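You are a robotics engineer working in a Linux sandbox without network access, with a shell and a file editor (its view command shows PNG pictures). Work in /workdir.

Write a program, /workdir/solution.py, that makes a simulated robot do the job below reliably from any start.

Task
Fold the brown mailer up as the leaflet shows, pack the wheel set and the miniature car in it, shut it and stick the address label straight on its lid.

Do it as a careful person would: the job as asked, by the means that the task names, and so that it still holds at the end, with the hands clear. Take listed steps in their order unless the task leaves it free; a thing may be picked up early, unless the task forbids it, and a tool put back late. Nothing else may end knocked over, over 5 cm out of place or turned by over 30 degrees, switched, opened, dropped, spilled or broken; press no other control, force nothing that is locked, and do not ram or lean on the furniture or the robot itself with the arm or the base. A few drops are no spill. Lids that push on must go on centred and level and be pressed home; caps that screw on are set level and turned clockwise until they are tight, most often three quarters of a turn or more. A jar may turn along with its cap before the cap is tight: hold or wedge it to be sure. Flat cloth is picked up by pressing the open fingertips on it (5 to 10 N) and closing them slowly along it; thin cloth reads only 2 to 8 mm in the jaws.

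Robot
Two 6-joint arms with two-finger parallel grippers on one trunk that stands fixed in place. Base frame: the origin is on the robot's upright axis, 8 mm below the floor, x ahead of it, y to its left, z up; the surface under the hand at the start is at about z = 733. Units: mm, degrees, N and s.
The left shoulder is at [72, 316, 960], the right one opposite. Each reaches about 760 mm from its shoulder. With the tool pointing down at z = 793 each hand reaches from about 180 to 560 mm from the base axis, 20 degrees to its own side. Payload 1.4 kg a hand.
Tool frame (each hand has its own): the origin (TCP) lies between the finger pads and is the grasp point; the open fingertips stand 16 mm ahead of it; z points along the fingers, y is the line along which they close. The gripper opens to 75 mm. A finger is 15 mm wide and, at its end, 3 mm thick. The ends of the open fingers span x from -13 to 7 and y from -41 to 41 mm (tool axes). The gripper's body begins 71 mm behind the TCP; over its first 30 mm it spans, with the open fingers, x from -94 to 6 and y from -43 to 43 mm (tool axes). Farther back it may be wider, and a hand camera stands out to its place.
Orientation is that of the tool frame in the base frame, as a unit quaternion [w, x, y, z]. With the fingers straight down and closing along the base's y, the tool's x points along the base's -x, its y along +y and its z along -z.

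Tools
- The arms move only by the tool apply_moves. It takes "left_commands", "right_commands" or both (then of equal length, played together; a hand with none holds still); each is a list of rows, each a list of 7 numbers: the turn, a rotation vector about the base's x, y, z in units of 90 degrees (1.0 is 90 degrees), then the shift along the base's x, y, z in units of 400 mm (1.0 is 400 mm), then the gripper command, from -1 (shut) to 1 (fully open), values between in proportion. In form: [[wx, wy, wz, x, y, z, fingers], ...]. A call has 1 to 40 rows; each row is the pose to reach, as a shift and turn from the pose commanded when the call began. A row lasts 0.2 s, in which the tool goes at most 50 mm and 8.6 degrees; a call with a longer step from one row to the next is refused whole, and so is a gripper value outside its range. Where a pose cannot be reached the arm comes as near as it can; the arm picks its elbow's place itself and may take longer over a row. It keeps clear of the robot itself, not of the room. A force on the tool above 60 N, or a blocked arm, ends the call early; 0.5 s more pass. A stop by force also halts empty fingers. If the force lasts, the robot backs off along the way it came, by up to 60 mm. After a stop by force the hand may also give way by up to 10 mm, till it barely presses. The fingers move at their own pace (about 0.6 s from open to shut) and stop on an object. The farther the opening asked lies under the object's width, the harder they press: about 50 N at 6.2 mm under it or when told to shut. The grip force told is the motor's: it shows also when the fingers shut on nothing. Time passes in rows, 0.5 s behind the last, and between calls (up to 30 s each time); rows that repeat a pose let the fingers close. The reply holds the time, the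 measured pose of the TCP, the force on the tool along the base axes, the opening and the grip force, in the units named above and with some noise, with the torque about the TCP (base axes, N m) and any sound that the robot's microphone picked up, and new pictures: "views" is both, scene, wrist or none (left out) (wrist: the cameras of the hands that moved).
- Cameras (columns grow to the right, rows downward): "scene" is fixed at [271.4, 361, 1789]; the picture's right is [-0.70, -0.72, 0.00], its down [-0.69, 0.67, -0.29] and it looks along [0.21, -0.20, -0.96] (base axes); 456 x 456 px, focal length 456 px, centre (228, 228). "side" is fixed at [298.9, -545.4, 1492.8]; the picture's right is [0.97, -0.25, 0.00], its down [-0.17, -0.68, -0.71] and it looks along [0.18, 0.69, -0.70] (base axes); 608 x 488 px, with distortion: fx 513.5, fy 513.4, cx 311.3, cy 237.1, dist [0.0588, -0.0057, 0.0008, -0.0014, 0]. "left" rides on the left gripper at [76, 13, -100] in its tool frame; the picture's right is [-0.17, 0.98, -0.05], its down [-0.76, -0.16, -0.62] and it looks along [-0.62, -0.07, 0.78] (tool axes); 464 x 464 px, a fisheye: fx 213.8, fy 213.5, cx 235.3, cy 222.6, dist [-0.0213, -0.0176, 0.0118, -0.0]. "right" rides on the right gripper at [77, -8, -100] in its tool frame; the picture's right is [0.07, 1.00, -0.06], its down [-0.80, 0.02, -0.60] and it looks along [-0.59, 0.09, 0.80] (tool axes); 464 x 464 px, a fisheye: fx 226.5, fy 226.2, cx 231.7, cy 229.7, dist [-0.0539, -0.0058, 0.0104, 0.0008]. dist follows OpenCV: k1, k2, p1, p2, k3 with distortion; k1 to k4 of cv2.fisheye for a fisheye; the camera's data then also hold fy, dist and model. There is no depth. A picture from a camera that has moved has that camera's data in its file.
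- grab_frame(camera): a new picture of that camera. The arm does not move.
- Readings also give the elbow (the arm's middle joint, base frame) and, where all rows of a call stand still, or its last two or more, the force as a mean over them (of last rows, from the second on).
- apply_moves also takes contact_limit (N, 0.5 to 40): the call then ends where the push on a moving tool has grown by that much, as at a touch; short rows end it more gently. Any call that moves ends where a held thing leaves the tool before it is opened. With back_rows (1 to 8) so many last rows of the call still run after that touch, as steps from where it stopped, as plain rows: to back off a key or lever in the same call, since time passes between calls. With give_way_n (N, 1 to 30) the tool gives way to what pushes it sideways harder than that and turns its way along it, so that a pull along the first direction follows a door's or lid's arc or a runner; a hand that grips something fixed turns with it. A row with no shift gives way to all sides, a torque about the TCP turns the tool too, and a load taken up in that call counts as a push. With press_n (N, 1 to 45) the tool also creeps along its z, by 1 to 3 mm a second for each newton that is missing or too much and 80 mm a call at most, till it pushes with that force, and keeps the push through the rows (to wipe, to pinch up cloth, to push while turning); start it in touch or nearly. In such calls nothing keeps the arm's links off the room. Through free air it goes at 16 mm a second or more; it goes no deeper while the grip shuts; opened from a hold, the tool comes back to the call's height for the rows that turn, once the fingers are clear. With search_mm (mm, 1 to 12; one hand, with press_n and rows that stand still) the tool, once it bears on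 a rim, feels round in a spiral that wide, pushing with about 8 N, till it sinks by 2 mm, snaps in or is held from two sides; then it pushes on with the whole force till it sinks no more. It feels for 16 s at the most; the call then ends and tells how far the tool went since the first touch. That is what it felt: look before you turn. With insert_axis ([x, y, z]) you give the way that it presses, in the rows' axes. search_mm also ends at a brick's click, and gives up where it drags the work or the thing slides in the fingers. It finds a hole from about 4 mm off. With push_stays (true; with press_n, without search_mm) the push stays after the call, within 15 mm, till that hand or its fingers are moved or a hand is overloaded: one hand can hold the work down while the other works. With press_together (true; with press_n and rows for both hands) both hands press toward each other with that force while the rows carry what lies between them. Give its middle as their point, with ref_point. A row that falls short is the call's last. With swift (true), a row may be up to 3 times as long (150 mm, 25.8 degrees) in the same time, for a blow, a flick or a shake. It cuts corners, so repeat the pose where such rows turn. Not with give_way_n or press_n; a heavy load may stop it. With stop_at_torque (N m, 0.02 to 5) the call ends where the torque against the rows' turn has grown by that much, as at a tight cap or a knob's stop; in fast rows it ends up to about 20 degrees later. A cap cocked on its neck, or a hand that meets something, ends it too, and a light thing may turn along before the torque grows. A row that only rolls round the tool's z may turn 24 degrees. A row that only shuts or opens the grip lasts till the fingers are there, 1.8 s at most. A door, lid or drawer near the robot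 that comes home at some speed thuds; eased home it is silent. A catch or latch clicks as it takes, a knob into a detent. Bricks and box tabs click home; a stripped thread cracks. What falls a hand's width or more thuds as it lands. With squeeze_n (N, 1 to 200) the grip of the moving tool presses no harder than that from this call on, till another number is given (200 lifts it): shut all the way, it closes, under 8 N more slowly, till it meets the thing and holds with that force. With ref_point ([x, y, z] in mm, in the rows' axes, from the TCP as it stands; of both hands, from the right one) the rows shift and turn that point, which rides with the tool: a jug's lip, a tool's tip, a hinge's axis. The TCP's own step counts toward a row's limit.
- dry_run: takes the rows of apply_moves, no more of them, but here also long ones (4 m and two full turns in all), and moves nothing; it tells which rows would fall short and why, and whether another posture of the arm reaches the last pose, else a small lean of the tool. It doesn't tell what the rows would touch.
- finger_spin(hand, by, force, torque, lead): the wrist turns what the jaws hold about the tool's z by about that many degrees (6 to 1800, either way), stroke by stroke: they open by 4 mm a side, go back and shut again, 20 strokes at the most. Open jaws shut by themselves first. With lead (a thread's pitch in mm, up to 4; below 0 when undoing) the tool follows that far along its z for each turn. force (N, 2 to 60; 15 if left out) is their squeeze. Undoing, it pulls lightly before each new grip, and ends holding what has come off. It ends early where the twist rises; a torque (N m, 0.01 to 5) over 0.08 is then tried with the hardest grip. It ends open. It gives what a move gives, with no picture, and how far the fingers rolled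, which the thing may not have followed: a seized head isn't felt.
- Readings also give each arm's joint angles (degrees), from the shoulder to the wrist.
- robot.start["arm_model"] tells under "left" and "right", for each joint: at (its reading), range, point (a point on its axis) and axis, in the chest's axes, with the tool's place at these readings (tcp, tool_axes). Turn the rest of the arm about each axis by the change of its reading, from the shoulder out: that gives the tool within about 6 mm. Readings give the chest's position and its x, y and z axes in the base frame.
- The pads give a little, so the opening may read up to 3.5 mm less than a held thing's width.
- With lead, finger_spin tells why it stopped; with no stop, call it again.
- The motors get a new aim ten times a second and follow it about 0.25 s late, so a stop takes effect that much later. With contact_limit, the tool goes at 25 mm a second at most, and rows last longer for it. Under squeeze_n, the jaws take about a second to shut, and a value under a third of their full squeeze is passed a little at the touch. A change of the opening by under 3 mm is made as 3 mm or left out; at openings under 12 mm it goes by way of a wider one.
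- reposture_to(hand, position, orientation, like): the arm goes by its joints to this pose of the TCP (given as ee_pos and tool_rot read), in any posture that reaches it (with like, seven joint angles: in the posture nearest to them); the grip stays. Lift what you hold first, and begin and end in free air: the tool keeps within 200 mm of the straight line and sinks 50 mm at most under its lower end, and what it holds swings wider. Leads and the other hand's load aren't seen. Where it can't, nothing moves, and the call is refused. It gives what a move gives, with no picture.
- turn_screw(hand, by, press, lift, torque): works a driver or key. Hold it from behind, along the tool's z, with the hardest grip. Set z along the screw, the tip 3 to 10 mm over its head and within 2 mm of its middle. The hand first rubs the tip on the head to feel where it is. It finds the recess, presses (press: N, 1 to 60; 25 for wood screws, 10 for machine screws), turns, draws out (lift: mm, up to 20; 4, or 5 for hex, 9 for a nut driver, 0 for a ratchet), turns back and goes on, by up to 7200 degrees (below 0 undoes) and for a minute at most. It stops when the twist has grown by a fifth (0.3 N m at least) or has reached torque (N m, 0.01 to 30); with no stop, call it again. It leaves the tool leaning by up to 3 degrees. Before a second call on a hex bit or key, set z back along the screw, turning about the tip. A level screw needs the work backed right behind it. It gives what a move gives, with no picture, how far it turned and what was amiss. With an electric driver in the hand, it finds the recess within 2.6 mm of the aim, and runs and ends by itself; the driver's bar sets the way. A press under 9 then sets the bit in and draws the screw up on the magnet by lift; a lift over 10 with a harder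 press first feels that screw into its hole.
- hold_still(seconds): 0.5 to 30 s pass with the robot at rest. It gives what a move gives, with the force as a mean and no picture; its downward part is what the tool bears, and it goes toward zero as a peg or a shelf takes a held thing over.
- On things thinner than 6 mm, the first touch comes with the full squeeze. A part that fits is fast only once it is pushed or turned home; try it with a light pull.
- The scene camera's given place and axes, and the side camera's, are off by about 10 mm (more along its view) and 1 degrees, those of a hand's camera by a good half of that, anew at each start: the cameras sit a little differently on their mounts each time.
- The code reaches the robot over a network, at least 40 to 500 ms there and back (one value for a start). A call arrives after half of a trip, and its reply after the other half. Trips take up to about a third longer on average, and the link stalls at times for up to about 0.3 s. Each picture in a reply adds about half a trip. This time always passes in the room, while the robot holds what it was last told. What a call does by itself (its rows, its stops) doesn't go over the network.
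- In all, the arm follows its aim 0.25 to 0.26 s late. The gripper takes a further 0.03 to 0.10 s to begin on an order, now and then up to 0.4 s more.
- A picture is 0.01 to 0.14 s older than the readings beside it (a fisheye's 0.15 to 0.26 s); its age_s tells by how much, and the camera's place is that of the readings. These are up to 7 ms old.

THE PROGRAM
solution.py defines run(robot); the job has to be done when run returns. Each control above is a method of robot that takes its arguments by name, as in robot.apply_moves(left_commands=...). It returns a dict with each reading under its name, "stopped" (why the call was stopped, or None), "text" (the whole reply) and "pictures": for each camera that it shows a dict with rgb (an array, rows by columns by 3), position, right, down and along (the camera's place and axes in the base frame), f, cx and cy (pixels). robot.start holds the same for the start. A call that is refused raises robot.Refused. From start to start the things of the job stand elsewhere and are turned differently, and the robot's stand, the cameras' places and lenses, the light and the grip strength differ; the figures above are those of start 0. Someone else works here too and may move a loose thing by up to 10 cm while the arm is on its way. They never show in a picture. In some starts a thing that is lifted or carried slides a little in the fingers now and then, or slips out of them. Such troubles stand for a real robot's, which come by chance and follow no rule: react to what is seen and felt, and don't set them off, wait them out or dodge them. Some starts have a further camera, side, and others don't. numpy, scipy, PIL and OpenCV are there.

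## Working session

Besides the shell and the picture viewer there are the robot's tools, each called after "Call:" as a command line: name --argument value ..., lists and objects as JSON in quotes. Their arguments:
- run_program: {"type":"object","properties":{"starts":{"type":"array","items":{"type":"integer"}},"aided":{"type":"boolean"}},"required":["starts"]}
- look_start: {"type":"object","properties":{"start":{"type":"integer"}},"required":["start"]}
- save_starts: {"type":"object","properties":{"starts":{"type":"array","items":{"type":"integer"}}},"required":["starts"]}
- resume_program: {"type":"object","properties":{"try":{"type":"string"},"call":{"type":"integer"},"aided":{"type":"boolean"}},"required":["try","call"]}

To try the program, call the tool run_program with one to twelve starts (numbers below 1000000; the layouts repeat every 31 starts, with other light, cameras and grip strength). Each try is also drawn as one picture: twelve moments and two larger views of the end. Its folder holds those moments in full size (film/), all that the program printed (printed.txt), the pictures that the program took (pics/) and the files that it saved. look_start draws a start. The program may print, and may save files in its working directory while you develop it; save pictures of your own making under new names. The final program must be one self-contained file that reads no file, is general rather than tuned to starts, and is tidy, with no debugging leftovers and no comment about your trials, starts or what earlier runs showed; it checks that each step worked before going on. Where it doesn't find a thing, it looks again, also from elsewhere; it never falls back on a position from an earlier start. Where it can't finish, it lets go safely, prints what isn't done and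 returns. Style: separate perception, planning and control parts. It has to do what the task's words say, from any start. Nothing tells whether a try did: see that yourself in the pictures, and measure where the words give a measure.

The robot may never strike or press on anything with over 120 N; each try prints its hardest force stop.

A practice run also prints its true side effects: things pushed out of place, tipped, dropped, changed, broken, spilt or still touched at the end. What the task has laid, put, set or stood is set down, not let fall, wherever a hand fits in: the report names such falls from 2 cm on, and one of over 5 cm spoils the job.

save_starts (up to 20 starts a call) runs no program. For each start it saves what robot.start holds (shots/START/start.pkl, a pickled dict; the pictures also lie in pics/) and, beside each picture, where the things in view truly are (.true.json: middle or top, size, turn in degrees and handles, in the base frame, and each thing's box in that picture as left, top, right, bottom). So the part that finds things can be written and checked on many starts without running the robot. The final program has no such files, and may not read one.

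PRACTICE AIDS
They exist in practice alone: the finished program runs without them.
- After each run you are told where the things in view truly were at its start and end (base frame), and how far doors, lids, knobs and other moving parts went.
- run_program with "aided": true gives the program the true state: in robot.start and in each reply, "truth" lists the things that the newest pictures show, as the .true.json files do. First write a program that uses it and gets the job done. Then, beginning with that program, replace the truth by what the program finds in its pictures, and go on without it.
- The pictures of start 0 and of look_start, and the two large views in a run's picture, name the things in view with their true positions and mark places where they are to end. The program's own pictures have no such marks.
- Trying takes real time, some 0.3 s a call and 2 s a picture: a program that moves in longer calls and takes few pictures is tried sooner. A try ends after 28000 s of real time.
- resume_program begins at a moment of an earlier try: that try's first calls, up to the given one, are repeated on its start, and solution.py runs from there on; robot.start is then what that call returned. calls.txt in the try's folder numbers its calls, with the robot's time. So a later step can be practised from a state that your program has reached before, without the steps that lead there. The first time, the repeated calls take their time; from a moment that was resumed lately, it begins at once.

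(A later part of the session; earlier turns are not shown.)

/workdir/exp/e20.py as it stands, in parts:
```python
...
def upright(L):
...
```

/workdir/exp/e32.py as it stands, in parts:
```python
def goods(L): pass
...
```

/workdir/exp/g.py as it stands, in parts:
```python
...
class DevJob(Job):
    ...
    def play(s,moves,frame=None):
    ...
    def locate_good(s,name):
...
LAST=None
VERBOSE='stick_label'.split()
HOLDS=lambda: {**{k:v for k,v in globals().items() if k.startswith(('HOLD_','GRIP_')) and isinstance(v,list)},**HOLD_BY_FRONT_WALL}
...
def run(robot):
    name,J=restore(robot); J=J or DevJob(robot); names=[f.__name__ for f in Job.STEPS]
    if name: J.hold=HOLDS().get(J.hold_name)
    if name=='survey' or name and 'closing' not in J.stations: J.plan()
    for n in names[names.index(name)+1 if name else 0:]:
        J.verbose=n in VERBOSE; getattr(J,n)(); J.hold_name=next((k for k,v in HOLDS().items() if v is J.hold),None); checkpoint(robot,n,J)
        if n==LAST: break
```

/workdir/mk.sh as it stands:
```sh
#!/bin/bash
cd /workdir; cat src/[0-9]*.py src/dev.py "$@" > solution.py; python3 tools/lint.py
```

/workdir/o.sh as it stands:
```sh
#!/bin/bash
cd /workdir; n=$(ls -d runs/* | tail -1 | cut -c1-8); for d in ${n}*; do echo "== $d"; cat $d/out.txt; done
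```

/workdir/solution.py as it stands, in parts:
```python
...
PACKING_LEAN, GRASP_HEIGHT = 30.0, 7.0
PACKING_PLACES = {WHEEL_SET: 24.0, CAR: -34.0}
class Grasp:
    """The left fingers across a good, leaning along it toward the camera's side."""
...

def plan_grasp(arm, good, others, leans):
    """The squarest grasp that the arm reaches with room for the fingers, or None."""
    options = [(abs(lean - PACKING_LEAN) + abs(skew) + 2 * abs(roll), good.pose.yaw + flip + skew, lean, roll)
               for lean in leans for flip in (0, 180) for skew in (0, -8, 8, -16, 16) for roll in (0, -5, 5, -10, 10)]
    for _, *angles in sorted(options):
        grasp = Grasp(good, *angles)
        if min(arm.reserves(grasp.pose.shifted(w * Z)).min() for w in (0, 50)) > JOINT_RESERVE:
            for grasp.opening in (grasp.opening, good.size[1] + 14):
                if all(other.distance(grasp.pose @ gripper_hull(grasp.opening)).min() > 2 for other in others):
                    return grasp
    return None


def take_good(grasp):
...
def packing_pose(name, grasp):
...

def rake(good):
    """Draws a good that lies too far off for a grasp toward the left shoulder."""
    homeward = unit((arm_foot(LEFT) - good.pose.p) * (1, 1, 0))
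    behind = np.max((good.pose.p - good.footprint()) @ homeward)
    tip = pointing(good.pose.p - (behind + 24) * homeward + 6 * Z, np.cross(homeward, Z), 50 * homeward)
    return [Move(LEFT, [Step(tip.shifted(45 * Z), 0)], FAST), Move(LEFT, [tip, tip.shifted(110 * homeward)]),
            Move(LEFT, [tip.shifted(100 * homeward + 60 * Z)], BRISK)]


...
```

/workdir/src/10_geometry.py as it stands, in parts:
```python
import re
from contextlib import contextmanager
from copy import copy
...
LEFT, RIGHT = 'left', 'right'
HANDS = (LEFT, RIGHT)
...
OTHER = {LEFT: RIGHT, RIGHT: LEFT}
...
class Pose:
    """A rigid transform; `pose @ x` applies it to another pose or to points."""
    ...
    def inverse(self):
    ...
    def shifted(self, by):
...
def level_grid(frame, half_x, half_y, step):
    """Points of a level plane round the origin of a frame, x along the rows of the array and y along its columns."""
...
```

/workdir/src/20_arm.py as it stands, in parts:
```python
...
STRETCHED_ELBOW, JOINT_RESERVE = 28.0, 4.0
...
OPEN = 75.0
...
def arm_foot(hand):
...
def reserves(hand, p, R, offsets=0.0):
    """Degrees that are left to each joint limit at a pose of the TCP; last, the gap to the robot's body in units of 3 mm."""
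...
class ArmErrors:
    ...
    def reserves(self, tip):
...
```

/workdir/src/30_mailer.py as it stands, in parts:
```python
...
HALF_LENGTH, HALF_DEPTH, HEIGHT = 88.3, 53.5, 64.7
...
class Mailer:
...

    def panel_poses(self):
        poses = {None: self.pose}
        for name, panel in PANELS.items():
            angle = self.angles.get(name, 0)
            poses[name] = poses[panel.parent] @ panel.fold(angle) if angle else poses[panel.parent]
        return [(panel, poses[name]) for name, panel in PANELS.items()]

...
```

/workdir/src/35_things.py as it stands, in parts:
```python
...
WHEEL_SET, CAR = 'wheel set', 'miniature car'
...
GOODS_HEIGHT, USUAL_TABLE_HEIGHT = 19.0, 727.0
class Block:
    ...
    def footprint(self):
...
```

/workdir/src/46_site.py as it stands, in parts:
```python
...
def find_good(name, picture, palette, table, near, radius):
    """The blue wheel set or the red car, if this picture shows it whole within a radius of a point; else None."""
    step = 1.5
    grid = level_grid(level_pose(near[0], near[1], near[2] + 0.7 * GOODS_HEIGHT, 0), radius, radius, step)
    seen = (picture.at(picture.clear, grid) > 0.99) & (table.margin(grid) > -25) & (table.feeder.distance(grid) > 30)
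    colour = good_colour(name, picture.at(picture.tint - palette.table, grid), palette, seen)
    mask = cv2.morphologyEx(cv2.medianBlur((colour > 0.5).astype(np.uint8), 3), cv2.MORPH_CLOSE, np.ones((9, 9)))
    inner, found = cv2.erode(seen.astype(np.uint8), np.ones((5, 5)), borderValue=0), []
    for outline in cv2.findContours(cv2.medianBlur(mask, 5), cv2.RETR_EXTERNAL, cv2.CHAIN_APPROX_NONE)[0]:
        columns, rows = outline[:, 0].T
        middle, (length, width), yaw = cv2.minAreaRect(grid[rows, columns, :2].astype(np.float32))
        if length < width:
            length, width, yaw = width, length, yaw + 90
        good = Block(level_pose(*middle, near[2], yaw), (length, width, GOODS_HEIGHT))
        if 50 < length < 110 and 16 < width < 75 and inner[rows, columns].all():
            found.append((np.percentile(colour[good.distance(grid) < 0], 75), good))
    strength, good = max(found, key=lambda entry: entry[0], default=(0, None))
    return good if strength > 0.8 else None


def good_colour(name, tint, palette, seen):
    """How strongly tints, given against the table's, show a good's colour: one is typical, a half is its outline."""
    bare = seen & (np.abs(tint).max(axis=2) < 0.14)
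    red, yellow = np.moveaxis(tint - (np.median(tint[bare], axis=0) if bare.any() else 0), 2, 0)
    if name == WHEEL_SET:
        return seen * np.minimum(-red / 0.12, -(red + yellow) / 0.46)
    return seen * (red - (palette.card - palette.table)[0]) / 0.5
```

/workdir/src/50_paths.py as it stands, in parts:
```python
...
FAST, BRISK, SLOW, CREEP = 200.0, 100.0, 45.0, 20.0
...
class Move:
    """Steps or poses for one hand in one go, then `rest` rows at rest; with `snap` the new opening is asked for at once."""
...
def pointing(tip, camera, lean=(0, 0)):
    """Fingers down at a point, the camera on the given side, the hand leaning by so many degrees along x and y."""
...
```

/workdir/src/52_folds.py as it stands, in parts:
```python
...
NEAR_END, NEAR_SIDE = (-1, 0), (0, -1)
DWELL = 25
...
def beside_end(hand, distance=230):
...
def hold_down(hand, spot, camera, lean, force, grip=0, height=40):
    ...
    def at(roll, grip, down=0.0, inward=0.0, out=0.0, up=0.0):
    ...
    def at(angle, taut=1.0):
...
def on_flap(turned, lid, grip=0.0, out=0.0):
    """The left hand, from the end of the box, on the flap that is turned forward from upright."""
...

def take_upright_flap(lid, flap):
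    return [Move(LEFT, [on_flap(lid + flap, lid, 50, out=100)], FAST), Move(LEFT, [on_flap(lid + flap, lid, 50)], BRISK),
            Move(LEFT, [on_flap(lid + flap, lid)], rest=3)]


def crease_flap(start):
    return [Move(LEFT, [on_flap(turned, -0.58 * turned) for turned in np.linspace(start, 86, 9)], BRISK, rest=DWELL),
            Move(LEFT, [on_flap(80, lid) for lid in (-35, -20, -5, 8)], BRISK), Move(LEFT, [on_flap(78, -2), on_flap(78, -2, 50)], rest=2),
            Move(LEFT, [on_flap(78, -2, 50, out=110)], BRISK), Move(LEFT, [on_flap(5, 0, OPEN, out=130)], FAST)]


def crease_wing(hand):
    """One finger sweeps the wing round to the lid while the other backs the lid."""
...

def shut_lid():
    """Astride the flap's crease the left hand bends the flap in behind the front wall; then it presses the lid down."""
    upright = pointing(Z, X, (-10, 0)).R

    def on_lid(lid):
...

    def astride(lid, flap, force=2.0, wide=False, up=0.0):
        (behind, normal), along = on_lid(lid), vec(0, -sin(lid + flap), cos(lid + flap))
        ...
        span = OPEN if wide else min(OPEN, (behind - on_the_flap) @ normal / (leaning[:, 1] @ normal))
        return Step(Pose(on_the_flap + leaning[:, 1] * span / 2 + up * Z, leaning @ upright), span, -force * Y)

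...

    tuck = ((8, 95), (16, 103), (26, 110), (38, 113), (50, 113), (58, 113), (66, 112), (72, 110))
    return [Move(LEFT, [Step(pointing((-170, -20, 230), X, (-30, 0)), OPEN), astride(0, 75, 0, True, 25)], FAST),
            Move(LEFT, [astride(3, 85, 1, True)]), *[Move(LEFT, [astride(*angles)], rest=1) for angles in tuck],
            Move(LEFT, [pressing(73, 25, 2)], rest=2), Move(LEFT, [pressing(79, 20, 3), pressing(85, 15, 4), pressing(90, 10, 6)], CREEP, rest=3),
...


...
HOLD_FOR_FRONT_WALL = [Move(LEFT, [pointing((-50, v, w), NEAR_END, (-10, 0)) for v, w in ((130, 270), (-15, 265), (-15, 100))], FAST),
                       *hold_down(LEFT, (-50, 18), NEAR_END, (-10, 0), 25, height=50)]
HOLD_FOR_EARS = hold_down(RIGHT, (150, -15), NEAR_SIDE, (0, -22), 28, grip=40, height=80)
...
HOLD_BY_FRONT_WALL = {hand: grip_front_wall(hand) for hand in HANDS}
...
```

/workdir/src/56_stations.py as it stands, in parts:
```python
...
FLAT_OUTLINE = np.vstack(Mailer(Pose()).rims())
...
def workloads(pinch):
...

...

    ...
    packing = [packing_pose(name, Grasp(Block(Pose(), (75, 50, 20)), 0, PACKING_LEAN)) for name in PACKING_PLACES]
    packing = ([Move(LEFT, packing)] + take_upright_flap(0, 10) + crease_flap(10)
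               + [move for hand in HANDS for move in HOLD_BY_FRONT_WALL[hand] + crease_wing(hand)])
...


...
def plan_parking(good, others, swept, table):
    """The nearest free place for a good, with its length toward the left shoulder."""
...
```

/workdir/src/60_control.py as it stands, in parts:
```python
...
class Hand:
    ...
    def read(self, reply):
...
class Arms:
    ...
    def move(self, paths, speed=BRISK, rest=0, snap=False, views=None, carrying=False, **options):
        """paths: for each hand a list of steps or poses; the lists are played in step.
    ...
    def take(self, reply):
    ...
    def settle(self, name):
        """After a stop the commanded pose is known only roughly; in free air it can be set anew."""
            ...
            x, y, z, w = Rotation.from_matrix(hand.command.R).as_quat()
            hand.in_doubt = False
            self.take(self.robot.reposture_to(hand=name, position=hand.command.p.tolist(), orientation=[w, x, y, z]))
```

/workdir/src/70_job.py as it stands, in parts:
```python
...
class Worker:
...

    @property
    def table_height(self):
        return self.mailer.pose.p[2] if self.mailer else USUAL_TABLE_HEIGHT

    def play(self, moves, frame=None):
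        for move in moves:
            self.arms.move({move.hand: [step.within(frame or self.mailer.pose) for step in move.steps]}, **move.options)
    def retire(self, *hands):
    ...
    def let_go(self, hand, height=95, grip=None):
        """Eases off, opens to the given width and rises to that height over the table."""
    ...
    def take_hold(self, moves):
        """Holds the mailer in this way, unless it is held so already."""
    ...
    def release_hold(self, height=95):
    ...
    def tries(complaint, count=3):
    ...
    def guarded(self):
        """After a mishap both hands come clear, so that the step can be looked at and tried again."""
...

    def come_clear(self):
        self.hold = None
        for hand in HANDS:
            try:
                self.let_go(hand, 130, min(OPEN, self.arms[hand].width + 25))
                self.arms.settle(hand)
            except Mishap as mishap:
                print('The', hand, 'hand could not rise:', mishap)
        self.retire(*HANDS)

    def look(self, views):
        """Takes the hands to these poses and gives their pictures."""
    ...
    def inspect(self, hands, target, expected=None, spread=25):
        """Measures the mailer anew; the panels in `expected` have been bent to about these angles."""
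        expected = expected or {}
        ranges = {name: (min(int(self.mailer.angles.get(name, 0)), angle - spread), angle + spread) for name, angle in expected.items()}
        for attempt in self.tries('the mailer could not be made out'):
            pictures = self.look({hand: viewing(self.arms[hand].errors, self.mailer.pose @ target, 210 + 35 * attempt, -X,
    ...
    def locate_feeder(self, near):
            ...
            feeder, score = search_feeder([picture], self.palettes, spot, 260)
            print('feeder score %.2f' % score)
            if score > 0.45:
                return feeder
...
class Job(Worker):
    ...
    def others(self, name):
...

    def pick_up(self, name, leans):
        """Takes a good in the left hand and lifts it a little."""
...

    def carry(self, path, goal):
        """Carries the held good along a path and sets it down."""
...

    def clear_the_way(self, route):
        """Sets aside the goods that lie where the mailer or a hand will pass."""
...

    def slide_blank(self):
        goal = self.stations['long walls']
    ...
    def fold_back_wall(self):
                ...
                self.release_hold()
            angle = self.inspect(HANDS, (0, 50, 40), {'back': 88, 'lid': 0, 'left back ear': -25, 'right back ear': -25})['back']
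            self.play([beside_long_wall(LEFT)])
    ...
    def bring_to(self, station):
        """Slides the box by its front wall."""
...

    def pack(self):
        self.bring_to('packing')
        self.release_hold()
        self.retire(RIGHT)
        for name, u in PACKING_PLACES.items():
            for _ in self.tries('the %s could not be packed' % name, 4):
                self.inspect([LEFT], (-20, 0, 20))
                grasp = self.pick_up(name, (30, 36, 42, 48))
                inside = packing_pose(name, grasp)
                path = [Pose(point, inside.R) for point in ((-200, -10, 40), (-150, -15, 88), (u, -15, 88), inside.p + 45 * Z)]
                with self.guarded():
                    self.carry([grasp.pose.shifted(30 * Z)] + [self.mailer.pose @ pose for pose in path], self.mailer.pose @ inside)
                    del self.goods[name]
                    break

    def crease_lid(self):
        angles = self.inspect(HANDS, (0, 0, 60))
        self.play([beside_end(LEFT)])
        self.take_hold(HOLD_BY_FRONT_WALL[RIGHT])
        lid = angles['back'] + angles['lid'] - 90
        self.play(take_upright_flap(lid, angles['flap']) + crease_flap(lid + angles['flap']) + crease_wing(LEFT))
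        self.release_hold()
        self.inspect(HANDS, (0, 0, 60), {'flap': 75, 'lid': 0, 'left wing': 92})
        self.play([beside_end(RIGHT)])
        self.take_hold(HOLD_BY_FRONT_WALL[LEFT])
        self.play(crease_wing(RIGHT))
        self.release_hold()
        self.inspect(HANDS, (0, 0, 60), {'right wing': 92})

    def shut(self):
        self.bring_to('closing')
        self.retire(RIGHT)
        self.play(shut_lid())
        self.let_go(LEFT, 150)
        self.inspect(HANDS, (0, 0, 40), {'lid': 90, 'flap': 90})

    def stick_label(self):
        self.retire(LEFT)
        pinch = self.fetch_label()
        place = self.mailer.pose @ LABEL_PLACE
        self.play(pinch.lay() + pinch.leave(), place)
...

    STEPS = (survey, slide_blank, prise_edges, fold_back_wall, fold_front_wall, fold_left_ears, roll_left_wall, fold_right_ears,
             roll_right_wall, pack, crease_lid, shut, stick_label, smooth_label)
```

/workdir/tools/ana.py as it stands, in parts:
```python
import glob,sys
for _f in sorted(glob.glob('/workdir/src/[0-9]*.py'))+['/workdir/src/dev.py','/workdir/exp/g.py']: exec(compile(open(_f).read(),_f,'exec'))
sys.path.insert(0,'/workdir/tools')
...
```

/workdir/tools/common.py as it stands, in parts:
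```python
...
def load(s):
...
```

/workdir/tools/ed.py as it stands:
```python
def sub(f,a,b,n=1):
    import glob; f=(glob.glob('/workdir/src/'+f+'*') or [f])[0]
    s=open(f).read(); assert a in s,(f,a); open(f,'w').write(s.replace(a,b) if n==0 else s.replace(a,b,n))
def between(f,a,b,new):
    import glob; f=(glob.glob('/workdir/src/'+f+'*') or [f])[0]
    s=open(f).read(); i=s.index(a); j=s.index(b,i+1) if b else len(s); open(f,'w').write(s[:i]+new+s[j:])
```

```bash
cd /workdir && cat > /tmp/e.py <<'E'
exec(open('tools/ed.py').read())
sub('52_',"leaning @ upright), span, -force * Y)","leaning @ upright), span, -min(lid / 8, 2) * Z)")
sub('52_',"def astride(lid, flap, force=2.0, wide=False, up=0.0):","def astride(lid, flap, wide=False, up=0.0):")
sub('52_',"astride(0, 75, 0, True, 25)","astride(lid, 75, True, 25)")
sub('52_',"[astride(3, 85, 1, True)]), *[Move(LEFT, [astride(*angles)], rest=1) for angles in tuck]","[astride(lid + 3, 85, True)]), *[Move(LEFT, [astride(*angles)], rest=1) for angles in tuck]")
sub('52_',"def shut_lid():","def shut_lid(lid=0.0):")
sub('52_',"tuck = ((8, 95), (16, 103), (26, 110), (38, 113), (50, 113), (58, 113), (66, 112), (72, 110))","tuck = ((lid + 6, 95), (20, 105), (30, 113), (40, 118), (50, 120), (58, 120), (66, 115), (72, 110))")
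sub('52_',"""def crease_flap(start):
    return [Move(LEFT, [on_flap(turned, -0.58 * turned) for turned in np.linspace(start, 86, 9)], BRISK, rest=DWELL),""","""def crease_flap(lid, flap):
    return [Move(LEFT, [on_flap(lid + flap, lid, 50, out=100)], FAST), Move(LEFT, [on_flap(lid + flap, lid, 50)], BRISK),
            Move(LEFT, [on_flap(lid + flap, lid)], rest=3),
            Move(LEFT, [on_flap(*angles) for angles in np.linspace((lid + flap, lid), (86, -50), 9)], BRISK, rest=DWELL),""")
between('52_','def take_upright_flap','def crease_flap','')
sub('56_',"take_upright_flap(0, 10) + crease_flap(10)","crease_flap(0, 0)")
sub('52_',"hold_down(LEFT, (-50, 18), NEAR_END, (-10, 0), 25, height=50)","hold_down(LEFT, (-50, 14), NEAR_END, (-10, -2), 25, height=50)")
between('54_','def plan_grasp','            for grasp.opening','''def plan_grasp(arm, good, others, reserve):
    """The squarest grasp that the arm reaches with room for the fingers, one that leans enough for packing first; or None."""
    options = [(abs(lean - PACKING_LEAN) + 100 * (lean < PACKING_LEAN) + abs(skew) + 2 * abs(roll), good.pose.yaw + flip + skew, lean, roll)
               for lean, flip, skew, roll in product((0, 10, 20, 30, 36, 42, 48), (0, 180), (0, -8, 8, -16, 16), (0, -5, 5, -10, 10))]
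    for _, *angles in sorted(options):
        grasp = Grasp(good, *angles)
        if min(arm.reserves(grasp.pose.shifted(w * Z)).min() for w in (0, 50)) > reserve:
''')
sub('54_','def rake(','''def way_into_box(start, inside):
    """Round the left end of the box and over its end wall, in the box's frame."""
    round_the_end = [Pose((min(start.p[0], -230), start.p[1], 40), start.R)] if start.p[1] > 0 else []
    over = ((-210, -10, 60), (-160, -15, 92), (inside.p[0], -15, 92), inside.p + 45 * Z)
    return [start.shifted(33 * Z), *round_the_end, *[Pose(point, inside.R) for point in over]]


def rake(''')
sub('46_','def good_colour(','''def shows_inside(name, picture, palette, mailer):
    """Whether a good's colour shows over the floor of the box."""
    step = 2.0
    grid = level_grid(mailer.pose.shifted(GOODS_HEIGHT * Z), HALF_LENGTH - 8, HALF_DEPTH, step)
    colour = good_colour(name, picture.at(picture.tint - palette.table, grid), palette)
    print('inside', name, np.sum(colour > 0.5) * step ** 2, np.percentile(colour, (50, 90, 97)))
    return np.sum(colour * picture.at(picture.clear, grid) > 0.5) * step ** 2 > 400


def good_colour(''')
between('46_','def good_colour(','    if name == WHEEL_SET','''def good_colour(name, tint, palette):
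    """How strongly tints, given against the table's, show a good's colour: one is typical, a half is its outline."""
    red, yellow = np.moveaxis(tint, 2, 0)
''')
sub('46_','return seen * ','return ',0)
sub('46_',"    colour = good_colour(name, picture.at(picture.tint - palette.table, grid), palette, seen)\n","""    tint = picture.at(picture.tint - palette.table, grid)
    bare = seen & (np.abs(tint).max(axis=2) < 0.14)
    colour = seen * good_colour(name, tint - (np.median(tint[bare], axis=0) if bare.any() else 0), palette)
""")
between('70_','    def pick_up(','    def carry(','''    def pick_up(self, name):
        """Takes a good in the left hand and lifts it a little."""
        reserve = JOINT_RESERVE
        for _ in self.tries('the %s could not be picked up' % name, 6):
            good = self.locate_good(name)
            grasp = plan_grasp(self.arms[LEFT].errors, good, self.others(name), reserve)
            with self.guarded():
                if not grasp:
                    self.play(rake(good), Pose())
                    continue
                self.play(take_good(grasp), Pose())
                if self.arms[LEFT].width > 0.5 * good.size[1]:
                    self.arms.move({LEFT: [grasp.pose.shifted(15 * Z)]}, SLOW, carrying=True)
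                    return grasp
                self.let_go(LEFT, grip=grasp.opening)
            reserve += 1

''')
between('70_','    def clear_the_way(','    def slide_blank(','''    def swept(self, route=()):
        """Where on the table the mailer or a hand will pass."""
        hulls = [self.stations[name] @ load.hull[load.hull[:, 2] < 35] for name, load in self.loads.items()]
        return cKDTree(np.vstack([pose @ FLAT_OUTLINE for pose in route] + hulls)[:, :2])

    def park(self, name, grasp, swept):
        place = plan_parking(self.goods[name], self.others(name), swept, self.table)
        with self.guarded():
            self.carry([pose.shifted(28 * Z) for pose in (grasp.pose, place @ grasp.hold)], place @ grasp.hold)
            self.goods[name].pose = place

    def clear_the_way(self, route):
        swept = self.swept(route)
        for _ in self.tries('the goods could not be set aside', 6):
            blocking = [name for name, good in self.goods.items() if swept.query(good.footprint()[:, :2])[0].min() < 14]
            if not blocking:
                return
            name = min(blocking, key=lambda name: np.linalg.norm(self.goods[name].pose.p - arm_foot(LEFT)))
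            self.retire(RIGHT)
            self.park(name, self.pick_up(name), swept)
            self.locate_good(name)

''')
between('70_','    def pack(self):','    def stick_label(','''    def pack(self):
        self.release_hold()
        self.retire(RIGHT)
        for _ in self.tries('the goods could not be packed', 8):
            self.inspect([LEFT], (-20, 0, 20))
            self.bring_to('packing')
            picture, = self.look({LEFT: self.mailer.pose @ pointing((55, -15, 135), -X, (-10, -12))})
            outside = [name for name in PACKING_PLACES if not shows_inside(name, picture, self.palettes[LEFT], self.mailer)]
            self.play([beside_end(LEFT)])
            if not outside:
                return
            self.goods = {name: self.goods[name] for name in outside if name in self.goods}
            self.pack_good(outside[0])

    def pack_good(self, name):
        grasp, box = self.pick_up(name), self.mailer.pose
        if grasp.lean < PACKING_LEAN:
            return self.park(name, grasp, self.swept())
        inside = packing_pose(name, grasp)
        with self.guarded():
            self.carry([box @ pose for pose in way_into_box(box.inverse() @ grasp.pose, inside)], box @ inside)

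    def crease_lid(self):
        """Bends the tuck flap and the wings square to the upright lid."""
        bent = {'lid': 0, 'flap': 0}
        for _ in self.tries('the flap and the wings do not stay bent', 8):
            angles = self.inspect(HANDS, (0, 0, 60), bent)
            slack = [hand for hand in HANDS if angles.get(hand + ' wing', 0) < 80]
            if angles['flap'] < 50 or self.mailer.lid_lean > 22:
                hand, moves, bent = LEFT, crease_flap(self.mailer.lid_lean, angles['flap']), {'lid': 0, 'flap': 75}
            elif slack:
                hand, moves, bent = slack[0], crease_wing(slack[0]), {'lid': 0, slack[0] + ' wing': 92}
            else:
                return
            with self.guarded():
                self.play([beside_end(hand)])
                self.take_hold(HOLD_BY_FRONT_WALL[OTHER[hand]])
                self.play(moves)
                self.release_hold()

    def shut(self):
        for _ in self.tries('the lid does not stay shut'):
            self.bring_to('closing')
            with self.guarded():
                self.retire(RIGHT)
                self.play(shut_lid(self.mailer.lid_lean))
                self.let_go(LEFT, 150)
            if self.inspect(HANDS, (0, 0, 40), {'lid': 90, 'flap': 90})['lid'] > 84:
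                return
            self.crease_lid()

''')
sub('30_','    def panel_poses(self):','''    @property
    def lid_lean(self):
        """How far the lid leans forward from upright."""
        return self.angles['back'] + self.angles['lid'] - 90

    def panel_poses(self):''')
between('70_',"        ranges = {name: (min(","        for attempt in","""        before = {name: int(self.mailer.angles.get(name, 0)) for name in expected}
        ranges = {name: (min(before[name], angle - spread), max(before[name], angle + spread)) for name, angle in expected.items()}
""")
sub('70_',"{'back': 88, 'lid': 0, 'left back ear'","{'back': 88, 'lid': 0, 'flap': -10, 'left back ear'")
between('70_',"    STEPS = (",None,'''    STEPS = {survey: 'finding the things', slide_blank: 'laying the flat mailer out', prise_edges: 'lifting its edges',
             fold_back_wall: 'the back wall', fold_front_wall: 'the front wall', fold_left_ears: 'the left ears',
             roll_left_wall: 'the left end wall', fold_right_ears: 'the right ears', roll_right_wall: 'the right end wall',
             pack: 'packing the goods', crease_lid: 'bending the flap and the wings', shut: 'shutting the lid',
             stick_label: 'sticking the label on', smooth_label: 'smoothing the label down straight'}

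    def do(self, step):
        for _ in self.tries('the arms were stopped again and again'):
            with self.guarded():
                return step(self)


def run(robot):
    job = Job(robot)
    undone = dict(Job.STEPS)
    try:
        for step in Job.STEPS:
            job.do(step)
            del undone[step]
    except Failure as failure:
        print('Stopped: %s. Not done: %s.' % (failure, ', '.join(undone.values())))
    job.come_clear()
''')
between('70_','    def come_clear(','    def look(','''    def come_clear(self):
        self.hold = None
        for hand in HANDS:
            with suppress(Mishap):
                self.let_go(hand, 130, min(OPEN, self.arms[hand].width + 25))
        for hand in HANDS + HANDS[:1]:
            with suppress(Mishap):
                self.retire(hand)
                self.arms.settle(hand)

''')
sub('10_','import contextmanager','import contextmanager, suppress')
sub('60_',"""            hand.in_doubt = False
            self.take(self.robot.reposture_to(hand=name, position=hand.command.p.tolist(), orientation=[w, x, y, z]))""","""            with suppress(self.robot.Refused):
                reply = self.robot.reposture_to(hand=name, position=hand.command.p.tolist(), orientation=[w, x, y, z])
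                hand.in_doubt = False
                self.take(reply)""")
sub('exp/g.py',"getattr(J,n)();","J.do(getattr(type(J),n));")
sub('exp/g.py',"        if n==LAST: break","        if n==LAST: return\n    J.come_clear()")
sub('exp/g.py',"VERBOSE='stick_label'","VERBOSE='shut'")
sub('70_',"            print('feeder score %.2f' % score)\n","")
E
python3 /tmp/e.py && ./mk.sh exp/g.py
```

```text
(no output)
```

Call:
run_program --starts '[0,7,16]' --aided true

```text
start 0: the program ran to its end; ended at 164 s after 60 calls; force stops 0; side effects: none; picture: runs/074_start0/film.png
truly, at the start (base frame, mm): brown mailer middle [445.0, 130.0, 734.0], turned 115.0 degrees; wheel set middle [459.0, 433.0, 742.0], turned 173.0 degrees; brown mailer inside top [441.0, 128.0, 736.0], turned 115.0 degrees; miniature car middle [298.0, 484.0, 743.0], turned -175.0 degrees; address label middle [509.0, -213.0, 808.0], turned -112.0 degrees; brown mailer tuck flap middle [220.0, 25.0, 734.0], turned to -0.0 degrees (shut 90.0, open 0.0); brown mailer left lid wing middle [334.0, -32.0, 734.0], turned to 0.0 degrees (shut 90.0, open 0.0); brown mailer lid middle [292.0, 59.0, 734.0], turned to -0.0 degrees (shut 90.0, open 0.0); brown mailer back wall middle [368.0, 94.0, 734.0], turned to -0.0 degrees (shut 90.0, open 0.0); brown mailer left back ear middle [415.0, -4.0, 734.0], turned to 0.0 degrees (shut 90.0, open 0.0); brown mailer right lid wing middle [250.0, 150.0, 734.0], turned to 0.0 degrees (shut 90.0, open 0.0); brown mailer right back ear middle [323.0, 193.0, 734.0], turned to 0.0 degrees (shut 90.0, open 0.0); brown mailer left outer wall middle [495.0, 21.0, 734.0], turned to -0.0 degrees (shut 90.0, open 0.0); brown mailer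 left wall top middle [510.0, -10.0, 734.0], turned to 0.0 degrees (shut 90.0, open 0.0); brown mailer left inner wall middle [525.0, -41.0, 734.0], turned to 0.0 degrees (shut 90.0, open 0.0); brown mailer right outer wall middle [394.0, 239.0, 734.0], turned to -0.0 degrees (shut 90.0, open 0.0)
truly, at the end (base frame, mm): brown mailer middle [643.0, 229.0, 734.0], turned 125.0 degrees; wheel set middle [598.0, 446.0, 742.0], turned -142.0 degrees; brown mailer inside top [640.0, 227.0, 736.0], turned 125.0 degrees; miniature car middle [528.0, 542.0, 743.0], turned -144.0 degrees; address label middle [509.0, -213.0, 808.0], turned -112.0 degrees; brown mailer lid middle [506.0, 132.0, 734.0], turned to 0.1 degrees (shut 90.0, open 0.0); brown mailer tuck flap middle [441.0, 86.0, 734.0], turned to -0.4 degrees (shut 90.0, open 0.0); brown mailer back wall middle [574.0, 180.0, 734.0], turned to 0.0 degrees (shut 90.0, open 0.0); brown mailer right lid wing middle [447.0, 213.0, 734.0], turned to -0.1 degrees (shut 90.0, open 0.0); brown mailer left lid wing middle [564.0, 50.0, 734.0], turned to 0.5 degrees (shut 90.0, open 0.0); brown mailer right back ear middle [512.0, 269.0, 735.0], turned to 1.0 degrees (shut 90.0, open 0.0); brown mailer left back ear middle [638.0, 93.0, 734.0], turned to 0.1 degrees (shut 90.0, open 0.0); brown mailer right outer wall middle [573.0, 327.0, 734.0], turned to -0.0 degrees (shut 90.0, open 0.0); brown mailer left outer wall middle [712.0, 132.0, 734.0], turned to 0.1 degrees (shut 90.0, open 0.0); brown mailer right wall top middle [553.0, 356.0, 734.0], turned to 0.3 degrees (shut 90.0, open 0.0); brown mailer left wall top middle [733.0, 103.0, 734.0], turned to -0.0 degrees (shut 90.0, open 0.0)
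truly, parts that move: brown mailer tuck flap turns from 90 (shut) to 0 (open) degrees: -0 at the start, -0.4 to -0 on the way, -0.4 at the end; brown mailer left lid wing turns from 90 (shut) to 0 (open) degrees: 0 at the start, 0 to 0.5 on the way, 0.5 at the end; brown mailer lid turns from 90 (shut) to 0 (open) degrees: -0 at the start, -0 to 0.1 on the way, 0.1 at the end; brown mailer back wall turns from 90 (shut) to 0 (open) degrees: -0 at the start, -0 to -0 on the way, 0 at the end; brown mailer left back ear turns from 90 (shut) to 0 (open) degrees: 0 at the start, 0 to 0.1 on the way, 0.1 at the end; brown mailer right lid wing turns from 90 (shut) to 0 (open) degrees: 0 at the start, -1.6 to 3.6 on the way, -0.1 at the end; brown mailer right back ear turns from 90 (shut) to 0 (open) degrees: 0 at the start, 0 to 1 on the way, 1 at the end; brown mailer left outer wall turns from 90 (shut) to 0 (open) degrees: -0 at the start, -0 to 0.1 on the way, 0.1 at the end

start 7: the program ran to its end; ended at 1125 s after 462 calls; force stops 0; side effects: swap box on the floor; swap wheels on the floor; picture: runs/074_start7/film.png
truly, at the start (base frame, mm): brown mailer middle [486.0, 136.0, 719.0], turned -70.0 degrees; wheel set middle [420.0, 431.0, 726.0], turned -83.0 degrees; brown mailer inside top [489.0, 138.0, 721.0], turned -70.0 degrees; miniature car middle [621.0, 386.0, 729.0], turned -155.0 degrees; address label middle [699.0, -38.0, 793.0], turned -77.0 degrees; brown mailer right front ear middle [444.0, 6.0, 719.0], turned to -0.0 degrees (shut 90.0, open 0.0); brown mailer front wall middle [406.0, 107.0, 719.0], turned to 0.0 degrees (shut 90.0, open 0.0); brown mailer left front ear middle [370.0, 210.0, 719.0],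 turned to -0.0 degrees (shut 90.0, open 0.0); brown mailer left inner wall middle [421.0, 314.0, 719.0], turned to 0.0 degrees (shut 90.0, open 0.0); brown mailer left wall top middle [433.0, 282.0, 719.0], turned to 0.0 degrees (shut 90.0, open 0.0); brown mailer left outer wall middle [445.0, 249.0, 719.0], turned to -0.0 degrees (shut 90.0, open 0.0); brown mailer right outer wall middle [527.0, 24.0, 719.0], turned to -0.0 degrees (shut 90.0, open 0.0); brown mailer right wall top middle [539.0, -9.0, 719.0], turned to 0.0 degrees (shut 90.0, open 0.0); brown mailer right inner wall middle [550.0, -41.0, 719.0], turned to 0.0 degrees (shut 90.0, open 0.0); brown mailer left back ear middle [527.0, 267.0, 719.0], turned to 0.0 degrees (shut 90.0, open 0.0); brown mailer right back ear middle [601.0, 63.0, 719.0], turned to 0.0 degrees (shut 90.0, open 0.0)
truly, at the end (base frame, mm): brown mailer middle [186.0, -258.0, 48.0], turned -13.0 degrees; wheel set middle [212.0, -367.0, 1.0], turned 78.0 degrees; brown mailer inside top [186.0, -260.0, 52.0], turned -13.0 degrees; miniature car middle [631.0, 434.0, 729.0], turned -168.0 degrees; address label middle [699.0, -38.0, 793.0], turned -77.0 degrees; lemon jelly jar middle [542.0, -570.0, 750.0], turned -76.0 degrees; cherry jelly jar middle [582.0, -601.0, 750.0], turned -81.0 degrees; grape jelly jar middle [600.0, -520.0, 750.0], turned -119.0 degrees
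truly, parts that move: brown mailer right front ear turns from 90 (shut) to 0 (open) degrees: -0 at the start, -60.9 to 172 on the way, 89.5 at the end; brown mailer front wall turns from 90 (shut) to 0 (open) degrees: 0 at the start, 0 to 156.3 on the way, 88.1 at the end; brown mailer left front ear turns from 90 (shut) to 0 (open) degrees: -0 at the start, -60.9 to 172 on the way, 89.5 at the end; brown mailer left inner wall turns from 90 (shut) to 0 (open) degrees: 0 at the start, -0.4 to 107.9 on the way, 90.8 at the end; brown mailer left wall top turns from 90 (shut) to 0 (open) degrees: 0 at the start, 0 to 94.1 on the way, 88.5 at the end; brown mailer left outer wall turns from 90 (shut) to 0 (open) degrees: -0 at the start, -0.3 to 90.7 on the way, 89.6 at the end; brown mailer right outer wall turns from 90 (shut) to 0 (open) degrees: -0 at the start, -0.1 to 90.7 on the way, 89.5 at the end; brown mailer right wall top turns from 90 (shut) to 0 (open) degrees: 0 at the start, 0 to 91 on the way, 88.4 at the end

start 16: the program ran to its end; ended at 446 s after 162 calls; force stops 0; side effects: none; picture: runs/074_start16/film.png
truly, at the start (base frame, mm): brown mailer middle [341.0, -96.0, 727.0], turned -107.0 degrees; wheel set middle [421.0, 283.0, 734.0], turned -32.0 degrees; brown mailer inside top [345.0, -97.0, 728.0], turned -107.0 degrees; miniature car middle [472.0, 126.0, 736.0], turned -130.0 degrees; address label middle [402.0, -372.0, 800.0], turned -72.0 degrees; brown mailer right outer wall middle [306.0, -211.0, 727.0], turned to -0.0 degrees (shut 90.0, open 0.0); brown mailer right wall top middle [296.0, -244.0, 727.0], turned to 0.0 degrees (shut 90.0, open 0.0); brown mailer right back ear middle [390.0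, -224.0, 727.0], turned to 0.0 degrees (shut 90.0, open 0.0); brown mailer right inner wall middle [286.0, -277.0, 727.0], turned to 0.0 degrees (shut 90.0, open 0.0); brown mailer left front ear middle [292.0, 32.0, 727.0], turned to -0.0 degrees (shut 90.0, open 0.0); brown mailer left inner wall middle [395.0, 85.0, 727.0], turned to 0.0 degrees (shut 90.0, open 0.0); brown mailer left wall top middle [385.0, 53.0, 727.0], turned to 0.0 degrees (shut 90.0, open 0.0); brown mailer left outer wall middle [375.0, 19.0, 727.0], turned to -0.0 degrees (shut 90.0, open 0.0); brown mailer right front ear middle [230.0, -176.0, 727.0], turned to -0.0 degrees (shut 90.0, open 0.0); brown mailer back wall middle [422.0, -120.0, 727.0], turned to -0.0 degrees (shut 90.0, open 0.0); label feeder middle [443.0, -358.0, 763.0], turned -72.0 degrees
truly, at the end (base frame, mm): brown mailer middle [385.0, 12.0, 727.0], turned 5.0 degrees; wheel set middle [618.0, 191.0, 734.0], turned -12.0 degrees; brown mailer inside top [384.0, 16.0, 728.0], turned 5.0 degrees; miniature car middle [642.0, 347.0, 736.0], turned -176.0 degrees; address label middle [402.0, -372.0, 800.0], turned -72.0 degrees; brown mailer back wall middle [378.0, 97.0, 727.0], turned to -0.0 degrees (shut 90.0, open 0.0); brown mailer left outer wall middle [265.0, 2.0, 727.0], turned to -0.0 degrees (shut 90.0, open 0.0); brown mailer left back ear middle [270.0, 86.0, 727.0], turned to -0.0 degrees (shut 90.0, open 0.0); brown mailer front wall middle [392.0, -73.0, 727.0], turned to 0.1 degrees (shut 90.0, open 0.0); brown mailer left wall top middle [230.0, -1.0, 727.0], turned to -0.0 degrees (shut 90.0, open 0.0); brown mailer left front ear middle [283.0, -80.0, 727.0], turned to 0.2 degrees (shut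 90.0, open 0.0); brown mailer right outer wall middle [504.0, 22.0, 727.0], turned to -0.0 degrees (shut 90.0, open 0.0); brown mailer lid middle [371.0, 180.0, 727.0], turned to 0.1 degrees (shut 90.0, open 0.0); brown mailer right back ear middle [486.0, 104.0, 727.0], turned to 0.0 degrees (shut 90.0, open 0.0); brown mailer left inner wall middle [196.0, -4.0, 727.0], turned to -0.0 degrees (shut 90.0, open 0.0); brown mailer left lid wing middle [271.0, 172.0, 727.0], turned to 1.1 degrees (shut 90.0, open 0.0)
truly, parts that move: brown mailer right outer wall turns from 90 (shut) to 0 (open) degrees: -0 at the start, -0 to 0.1 on the way, -0 at the end; brown mailer right wall top turns from 90 (shut) to 0 (open) degrees: 0 at the start, 0 to 0.1 on the way, 0 at the end; brown mailer right back ear turns from 90 (shut) to 0 (open) degrees: 0 at the start, 0 to 0 on the way, 0 at the end; brown mailer right inner wall turns from 90 (shut) to 0 (open) degrees: 0 at the start, 0 to 0 on the way, 0 at the end; brown mailer left front ear turns from 90 (shut) to 0 (open) degrees: -0 at the start, -0 to 0.2 on the way, 0.2 at the end; brown mailer left inner wall turns from 90 (shut) to 0 (open) degrees: 0 at the start, 0 to 0 on the way, -0 at the end; brown mailer left wall top turns from 90 (shut) to 0 (open) degrees: 0 at the start, 0 to 0.1 on the way, -0 at the end; brown mailer left outer wall turns from 90 (shut) to 0 (open) degrees: -0 at the start, -0 to -0 on the way, -0 at the end
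```

```bash
cd /workdir; ./o.sh | cut -c1-170
```

```text
== runs/074_start0
calibration 14 15
blank [437.8 134.8 738.7] 115 off [-7.1  4.7  4.4] 0.5
table [177.9 549.9 738.7] 12 468.0 feeder [ 537.8 -227.2] -114 stations 400,100,10:3 400,120,-90:3 400,120,-90:15 420,100,-80:5 400,120,-90:3
== checkpoint survey call 20 t=60
 #22 minia [290. 488.] 4 [75. 30.] err [1.6 1. ] -1
 #32 minia [521. 550.] 38 [80. 29.] err [3.5 2.9] 2
 #34 wheel [449. 438.] 173 [74. 49.] err [-0.3  0.3] -0
 #44 wheel [559. 429.] 15 [78. 47.] err [0.4 0.4] -0
 #45 fit 404/424 [ 0.   0.7 -0. ]
calibration 6 23
blank [634.2 235.1 738.2] 126 off [-8.7  5.9  3.9] 0.4
File "solution.py", line 2112, in do | File "solution.py", line 1879, in slide_blank | File "solution.py", line 1419, in plan_strokes | <run_path>.Failure: there is no ro
== runs/074_start16
calibration 14 23
blank [336.  -96.6 727.5] -107 off [-4.8 -1.   0.8] 0.3
table [108.  399.4 727.5] 0 592.0 feeder [ 436.  -358.6] -69 stations 420,20,10:1 440,80,-90:1 440,80,-90:2 440,0,-90:0 460,160,-80:11
== checkpoint survey call 20 t=60
 #22 wheel [412. 286.] 148 [79. 52.] err [-1.7  3.2] -0
 #32 wheel [637. 250.] 175 [86. 52.] err [-3.1  2.6] 0
 #34 minia [468. 129.] 47 [74. 29.] err [1.8 3. ] -3
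 #44 minia [639. 351.] 3 [82. 30.] err [4.4 3.3] -1
 #45 fit 376/406 [-0.2  0.1 -0. ]
calibration 6 31
blank [352.3 -48.  728.2] -77 off [-4.9 -1.2  1.5] 0.3
 #60 fit 398/415 [-0.6 -0.3 -0. ]
calibration 6 57
blank [367.9   8.9 729.1] 1 off [-7.1  0.3  2.5] 0.4
 #76 fit 369/404 [-0.4  0.4 -0.2]
calibration 6 69
blank [372.   13.1 729.2] 4 off [-7.   0.7  2.5] 0.5
 #92 wheel [646. 245.] 175 [88. 52.] err [ 8.5 -5.6] 0
 #102 wheel [608. 192.] 169 [85. 52.] err [-1.  -2.1] 1
 #103 fit 354/393 [-0.2  0.6 -0.1]
calibration 6 81
blank [372.7  12.9 729.1] 4 off [-6.3  0.5  2.4] 0.6
 #118 fit 355/391 [-1.   0.9  0. ]
calibration 6 91
blank [377.1  12.9 728.8] 5 off [-6.7  0.5  2.1] 0.2
 #133 fit 357/386 [-0.9  0.6  0. ]
calibration 6 96
blank [378.   12.7 728.5] 5 off [-6.8  0.7  1.8] 0.5
 #148 fit 353/389 [-0.5  0.2 -0.1]
calibration 6 100
blank [378.2  12.8 728.4] 5 off [-6.6  0.8  1.8] 0.5
File "solution.py", line 2112, in do | File "solution.py", line 1875, in slide_blank | File "solution.py", line 1656, in tries | <run_path>.Failure: the flat mailer could
== runs/074_start7
calibration 14 46
blank [492.1 131.1 723.4] -70 off [ 6.5 -5.1  4. ] -0.1
table [221.6 576.6 723.4] 12 488.0 feeder [736.1 -26.9] -78 stations 420,60,10:1 440,0,-90:0 440,0,-90:0 440,0,-90:0 420,100,-90:2
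== checkpoint survey call 20 t=58
 #22 wheel [424. 426.] 98 [74. 52.] err [-3.   0.4] 1
 #32 wheel [494. 448.] 18 [76. 49.] err [-2.9  0.2] -1
 #34 minia [627. 384.] 25 [82. 30.] err [-1.5  3.1] 0
 #41 minia [545. 372.] 26 [81. 31.] err [0.7 2.4] 1
 #51 minia [639. 431.] 11 [84. 31.] err [1.  2.8] -1
 #52 fit 364/402 [-2.4 -1.4  0.1]
calibration 6 68
blank [418.1  50.1 722. ] 5 off [ 8.9 -3.9  2.6] 0.3
calibration 20 122
blank [418.1  50.2 718.2] 5 off [ 8.9 -3.8 -1.1] 0.2
== checkpoint slide_blank call 89 t=239
 #91 fit 221/221 [ 0.7  1.1 -0. ]
 #101 fit 200/201 [1.2 1.9 0.1] flap=9(15)
 #103 fit 181/238 [2.2 1.3 0.2]
 #113 fit 184/234 [ 0.7 -0.1 -0.2] F=13(14)
== checkpoint prise_edges call 113 t=288
 #118 fit 176/180 [0.9 1.5 0.1]
 #139 fit 225/261 [-0.7  0.1 -0.1] B=91(90) lid=-3(-0) flap=-9(-16) lbe=-30(-29) rbe=-28(-29)
== checkpoint fold_back_wall call 140 t=353
 #152 fit 189/239 [-0.6 -0.2 -0.2] F=88(89) lfe=-33(-32) rfe=-29(-32)
== checkpoint fold_front_wall call 152 t=383
 #163 fit 328/429 [ 0.8 -0.5  0. ]
 #168 fit 216/282 [1.6 0.1 0.1]
 #178 fit 197/271 [ 1.6  0.1 -0. ] lI=14(14)
 #191 fit 169/252 [ 1.2 -0.3  0.3] lbe=61(100) lfe=96(101)
== checkpoint fold_left_ears call 191 t=476
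 #203 fit 219/288 [1.6 1.2 0.3] F=80(88)
#213 heard: click, click
 #218 fit 167/226 [-0.9 -0.5 -0.1] lbe=90(90) lfe=90(90) lO=91(90) lT=88(90) lI=90(90)
== checkpoint roll_left_wall call 218 t=542
 #226 fit 129/171 [-1.   0.   0.1]
 #236 fit 173/245 [-0.9  0.6 -0.2] rI=16(16)
 #249 fit 183/240 [-0.9  1.9  0.2] rbe=96(100) rfe=96(101)
== checkpoint fold_right_ears call 249 t=619
 #250 fit 216/252 [-0.3  1.2 -0. ]
#264 heard: click, click
 #272 fit 212/245 [ 1.4 -0.   0.1] rbe=90(90) rfe=90(90) rO=90(90) rT=88(89) rI=87(91)
== checkpoint roll_right_wall call 272 t=687
 #276 fit 182/237 [-2.1 -1.1 -0.3]
inside wheel set 0.0 [-2.2 -1.8 -0. ]
inside miniature car 680.0 [0.1 0.3 0.5]
 #279 wheel [497. 450.] 18 [76. 49.] err [-0.5  0.2] -1
 #289 fit 147/225 [-1.1 -1.6 -0.5]
inside wheel set 2888.0 [-2.   1.4  2.4]
inside miniature car 556.0 [0.  0.3 0.5]
== checkpoint pack call 291 t=734
 #292 fit 403/563 [ 1.4 -0.9  0.1] lid=21(-1) flap=23(-16)
   #302 l[-35 101 134] e[ 0 -1 10] F[ 1  4 -2] w2 B=85 lW=-11 lid=-35 flap=128 moved[ 1  3 -2] t0
 #309 fit 474/571 [ 2.8 -1.2 -0.3] lid=0(-2) flap=74(75)
 #323 fit 486/552 [ 1.8 -0.6 -0.6] lid=-0(-2) lW=88(95)
 #337 fit 513/553 [ 1.2 -1.3 -0.1] lid=0(-1) rW=94(94)
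== checkpoint crease_lid call 337 t=853
 #346 fit 474/540 [ 0.9 -0.5 -0.1]
   #349 l[-15  43 164] e[-1  0  2] F[ 0 -3 -2] w75 flap=87
   #350 l[-15  26 158] e[0 2 1] F[ 0 -1 -1] w44 lid=4 flap=96
   #351 l[-15   8 135] e[0 3 4] F[ 0 -1 -3] w47 lid=16 flap=106
   #352 l[-15   1 120] e[0 5 7] F[ 0 -2 -4] w50 lid=21 flap=113
   #353 l[-15  -6 109] e[0 3 5] F[ 1 -1 -4] w46 lid=34 flap=120
   #354 l[-15 -12  98] e[0 1 5] F[-1 -1 -4] w45 lid=44 flap=122
   #355 l[-15 -16  88] e[1 2 5] F[ 1  0 -3] w45 lid=52
   #356 l[-15 -21  78] e[1 3 5] F[-1  0 -2] w49 lid=60 flap=118
   #357 l[-15 -23  70] e[2 5 6] F[ 0  0 -1] w50 lid=66
   #358 l[-15 -36  67] e[ 3 16 13] F[ 1 -1 -4] w75 lid=46 flap=75 moved[ 1 -9  1] t0
   #359 l[-15 -42  60] e[ 6 38 23] F[  1   0 -10] w75 flap=84 moved[1 1 0] t9
   #360 l[-15 -42  60] e[ 5 41 17] F[  1  -1 -19] w75 lid=49 flap=89 moved[0 0 0] t10
   #361 l[-15 -38  80] e[ 3 16  7] F[-1  0  0] w75 lid=29 moved[ -2 -17  -1] t0
 #364 fit 447/570 [ 0.6 -1.1 -0. ] lid=27(26) flap=69(70)
 #365 fit 442/587 [ 0.6 -0.9 -0.2] lid=26(26) flap=70(70)
   #367 r[ 50 -56  90] e[1 2 4] F[-3  4  0] w40 lid=36 flap=76 moved[-36  15  -4] t0
   #368 r[ 45 -54  42] e[-1  2  5] F[-2  0 -1] w40 lid=44 flap=79 moved[-23  16   0] t0
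   #369 r[ 45 -54  42] e[0 1 2] F[ 1 -1  0] w0 lid=34 flap=75
   #370 r[ 45 -54  42] e[ 31 -17 -32] F[ 0  0 -1] w0 
#372 left hand out of reach, approached as far as the arm can: row 2 (row 2: joint 5 at its end (1 is at the should
Backing off: a hand could not reach its place
#373 left hand out of reach, approached as far as the arm can: row 1 (row 1: joint 5 at its end (1 is at the should
 #381 fit 372/479 [ 1.8 -0.8  0.4] lid=33(34) flap=83(75)
   #383 r[ 50 -56  90] e[ 1 -2  1] F[-3  1 -1] w40 lid=37 flap=77 moved[-34  13  -3] t0
   #384 r[ 45 -54  42] e[-2 -1  5] F[ 0 -1 -1] w40 lid=44 flap=80 moved[-23  16   0] t0
   #385 r[ 45 -54  42] e[ 1 -2 -1] F[-1  0 -1] w0 lid=34 flap=75
   #386 r[ 45 -54  42] e[ 27 -15 -38] F[-3  3 -4] w0  moved[1 3 2] t0
   #389 l[-35 -36 138] e[0 0 1] F[1 1 0] w0 lid=30 moved[-28   0  10] t7
   #390 l[-35 101 134] e[ 0  2 11] F[ 0  2 -2] w0 lid=32 flap=64 moved[ 31 139   2] t1
   #391 l[-35   8 173] e[ 1  0 -3] F[ 0 -1  1] w0 lid=26 flap=55 moved[ -17 -103    1] t0
   #392 l[-35  26 175] e[ 0 -1 -1] F[0 0 0] w50 flap=61 moved[ 3 12 -2] t0
 #397 fit 381/503 [2.6 0.  0.1] lid=25(26) flap=64(61)
   #399 r[ 50 -56  90] e[0 2 9] F[ 1 -1 -1] w40 lid=28 flap=69 moved[-22   9  -2] t0
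   #400 r[ 45 -54  42] e[-11   7  23] F[ 3 -4 -3] w40 lid=32 flap=71 moved[-23  10   1] t0
   #401 r[ 45 -54  42] e[-13   9  23] F[ 1 -1 -4] w0  moved[-6  1 -1] t0
   #402 r[ 45 -54  42] e[-12  13  24] F[  1  -3 -12] w0 
#404 left hand out of reach, approached as far as the arm can: row 1 (row 1: the arm can't take that pose from this
Backing off: a hand could not reach its place
 #414 fit 356/565 [ 0.8 -0.9  0.3] lid=31(32) flap=77(71)
   #416 r[ 50 -56  90] e[-1  1  4] F[ 3 -4  2] w40 lid=36 moved[-16  10  -1] t0
   #417 r[ 45 -54  42] e[-7  3 17] F[-5  4 -2] w40 lid=34 moved[-8  3  0] t0
   #418 r[ 45 -54  42] e[-9  5 19] F[ 0  1 -1] w2 lid=30 flap=78 moved[ 5 18 -4] t15
   #419 r[ 45 -54  42] e[-7  7 18] F[ -3   4 -13] w2 flap=80 moved[-1  0  0] t17
   #420 l[-135 -100  130] e[-4  3 -2] F[ 0 -1  0] w50  moved[0 0 0] t17
#421 left hand out of reach, approached as far as the arm can: row 1 (row 1: joint 5 at its end (1 is at the should
Backing off: a hand could not reach its place
#428 heard: thud, thud, thud, thud
 #431 fit 32/313 [345.8 785.3 -25.3] lid=31(30) flap=74(81)
Backing off: the left hand cannot reach [ -37. -251.  868.]
 #439 fit 0/31 [ -92.3 -126.4  -44. ] lid=3(30) flap=50(81)
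Backing off: the left hand cannot reach [  28. -235.  904.]
 #447 fit 0/32 [ -96.2 -123.2  -44. ] lid=3(30) flap=50(81)
Backing off: the left hand cannot reach [  28. -235.  904.]
 #455 fit 0/35 [ -93.  -129.4  -44. ] lid=3(30) flap=50(81)
Backing off: the left hand cannot reach [  28. -235.  904.]
File "solution.py", line 2071, in shut | File "solution.py", line 2047, in crease_lid | File "solution.py", line 1656, in tries | <run_path>.Failure: the flap and the win
```

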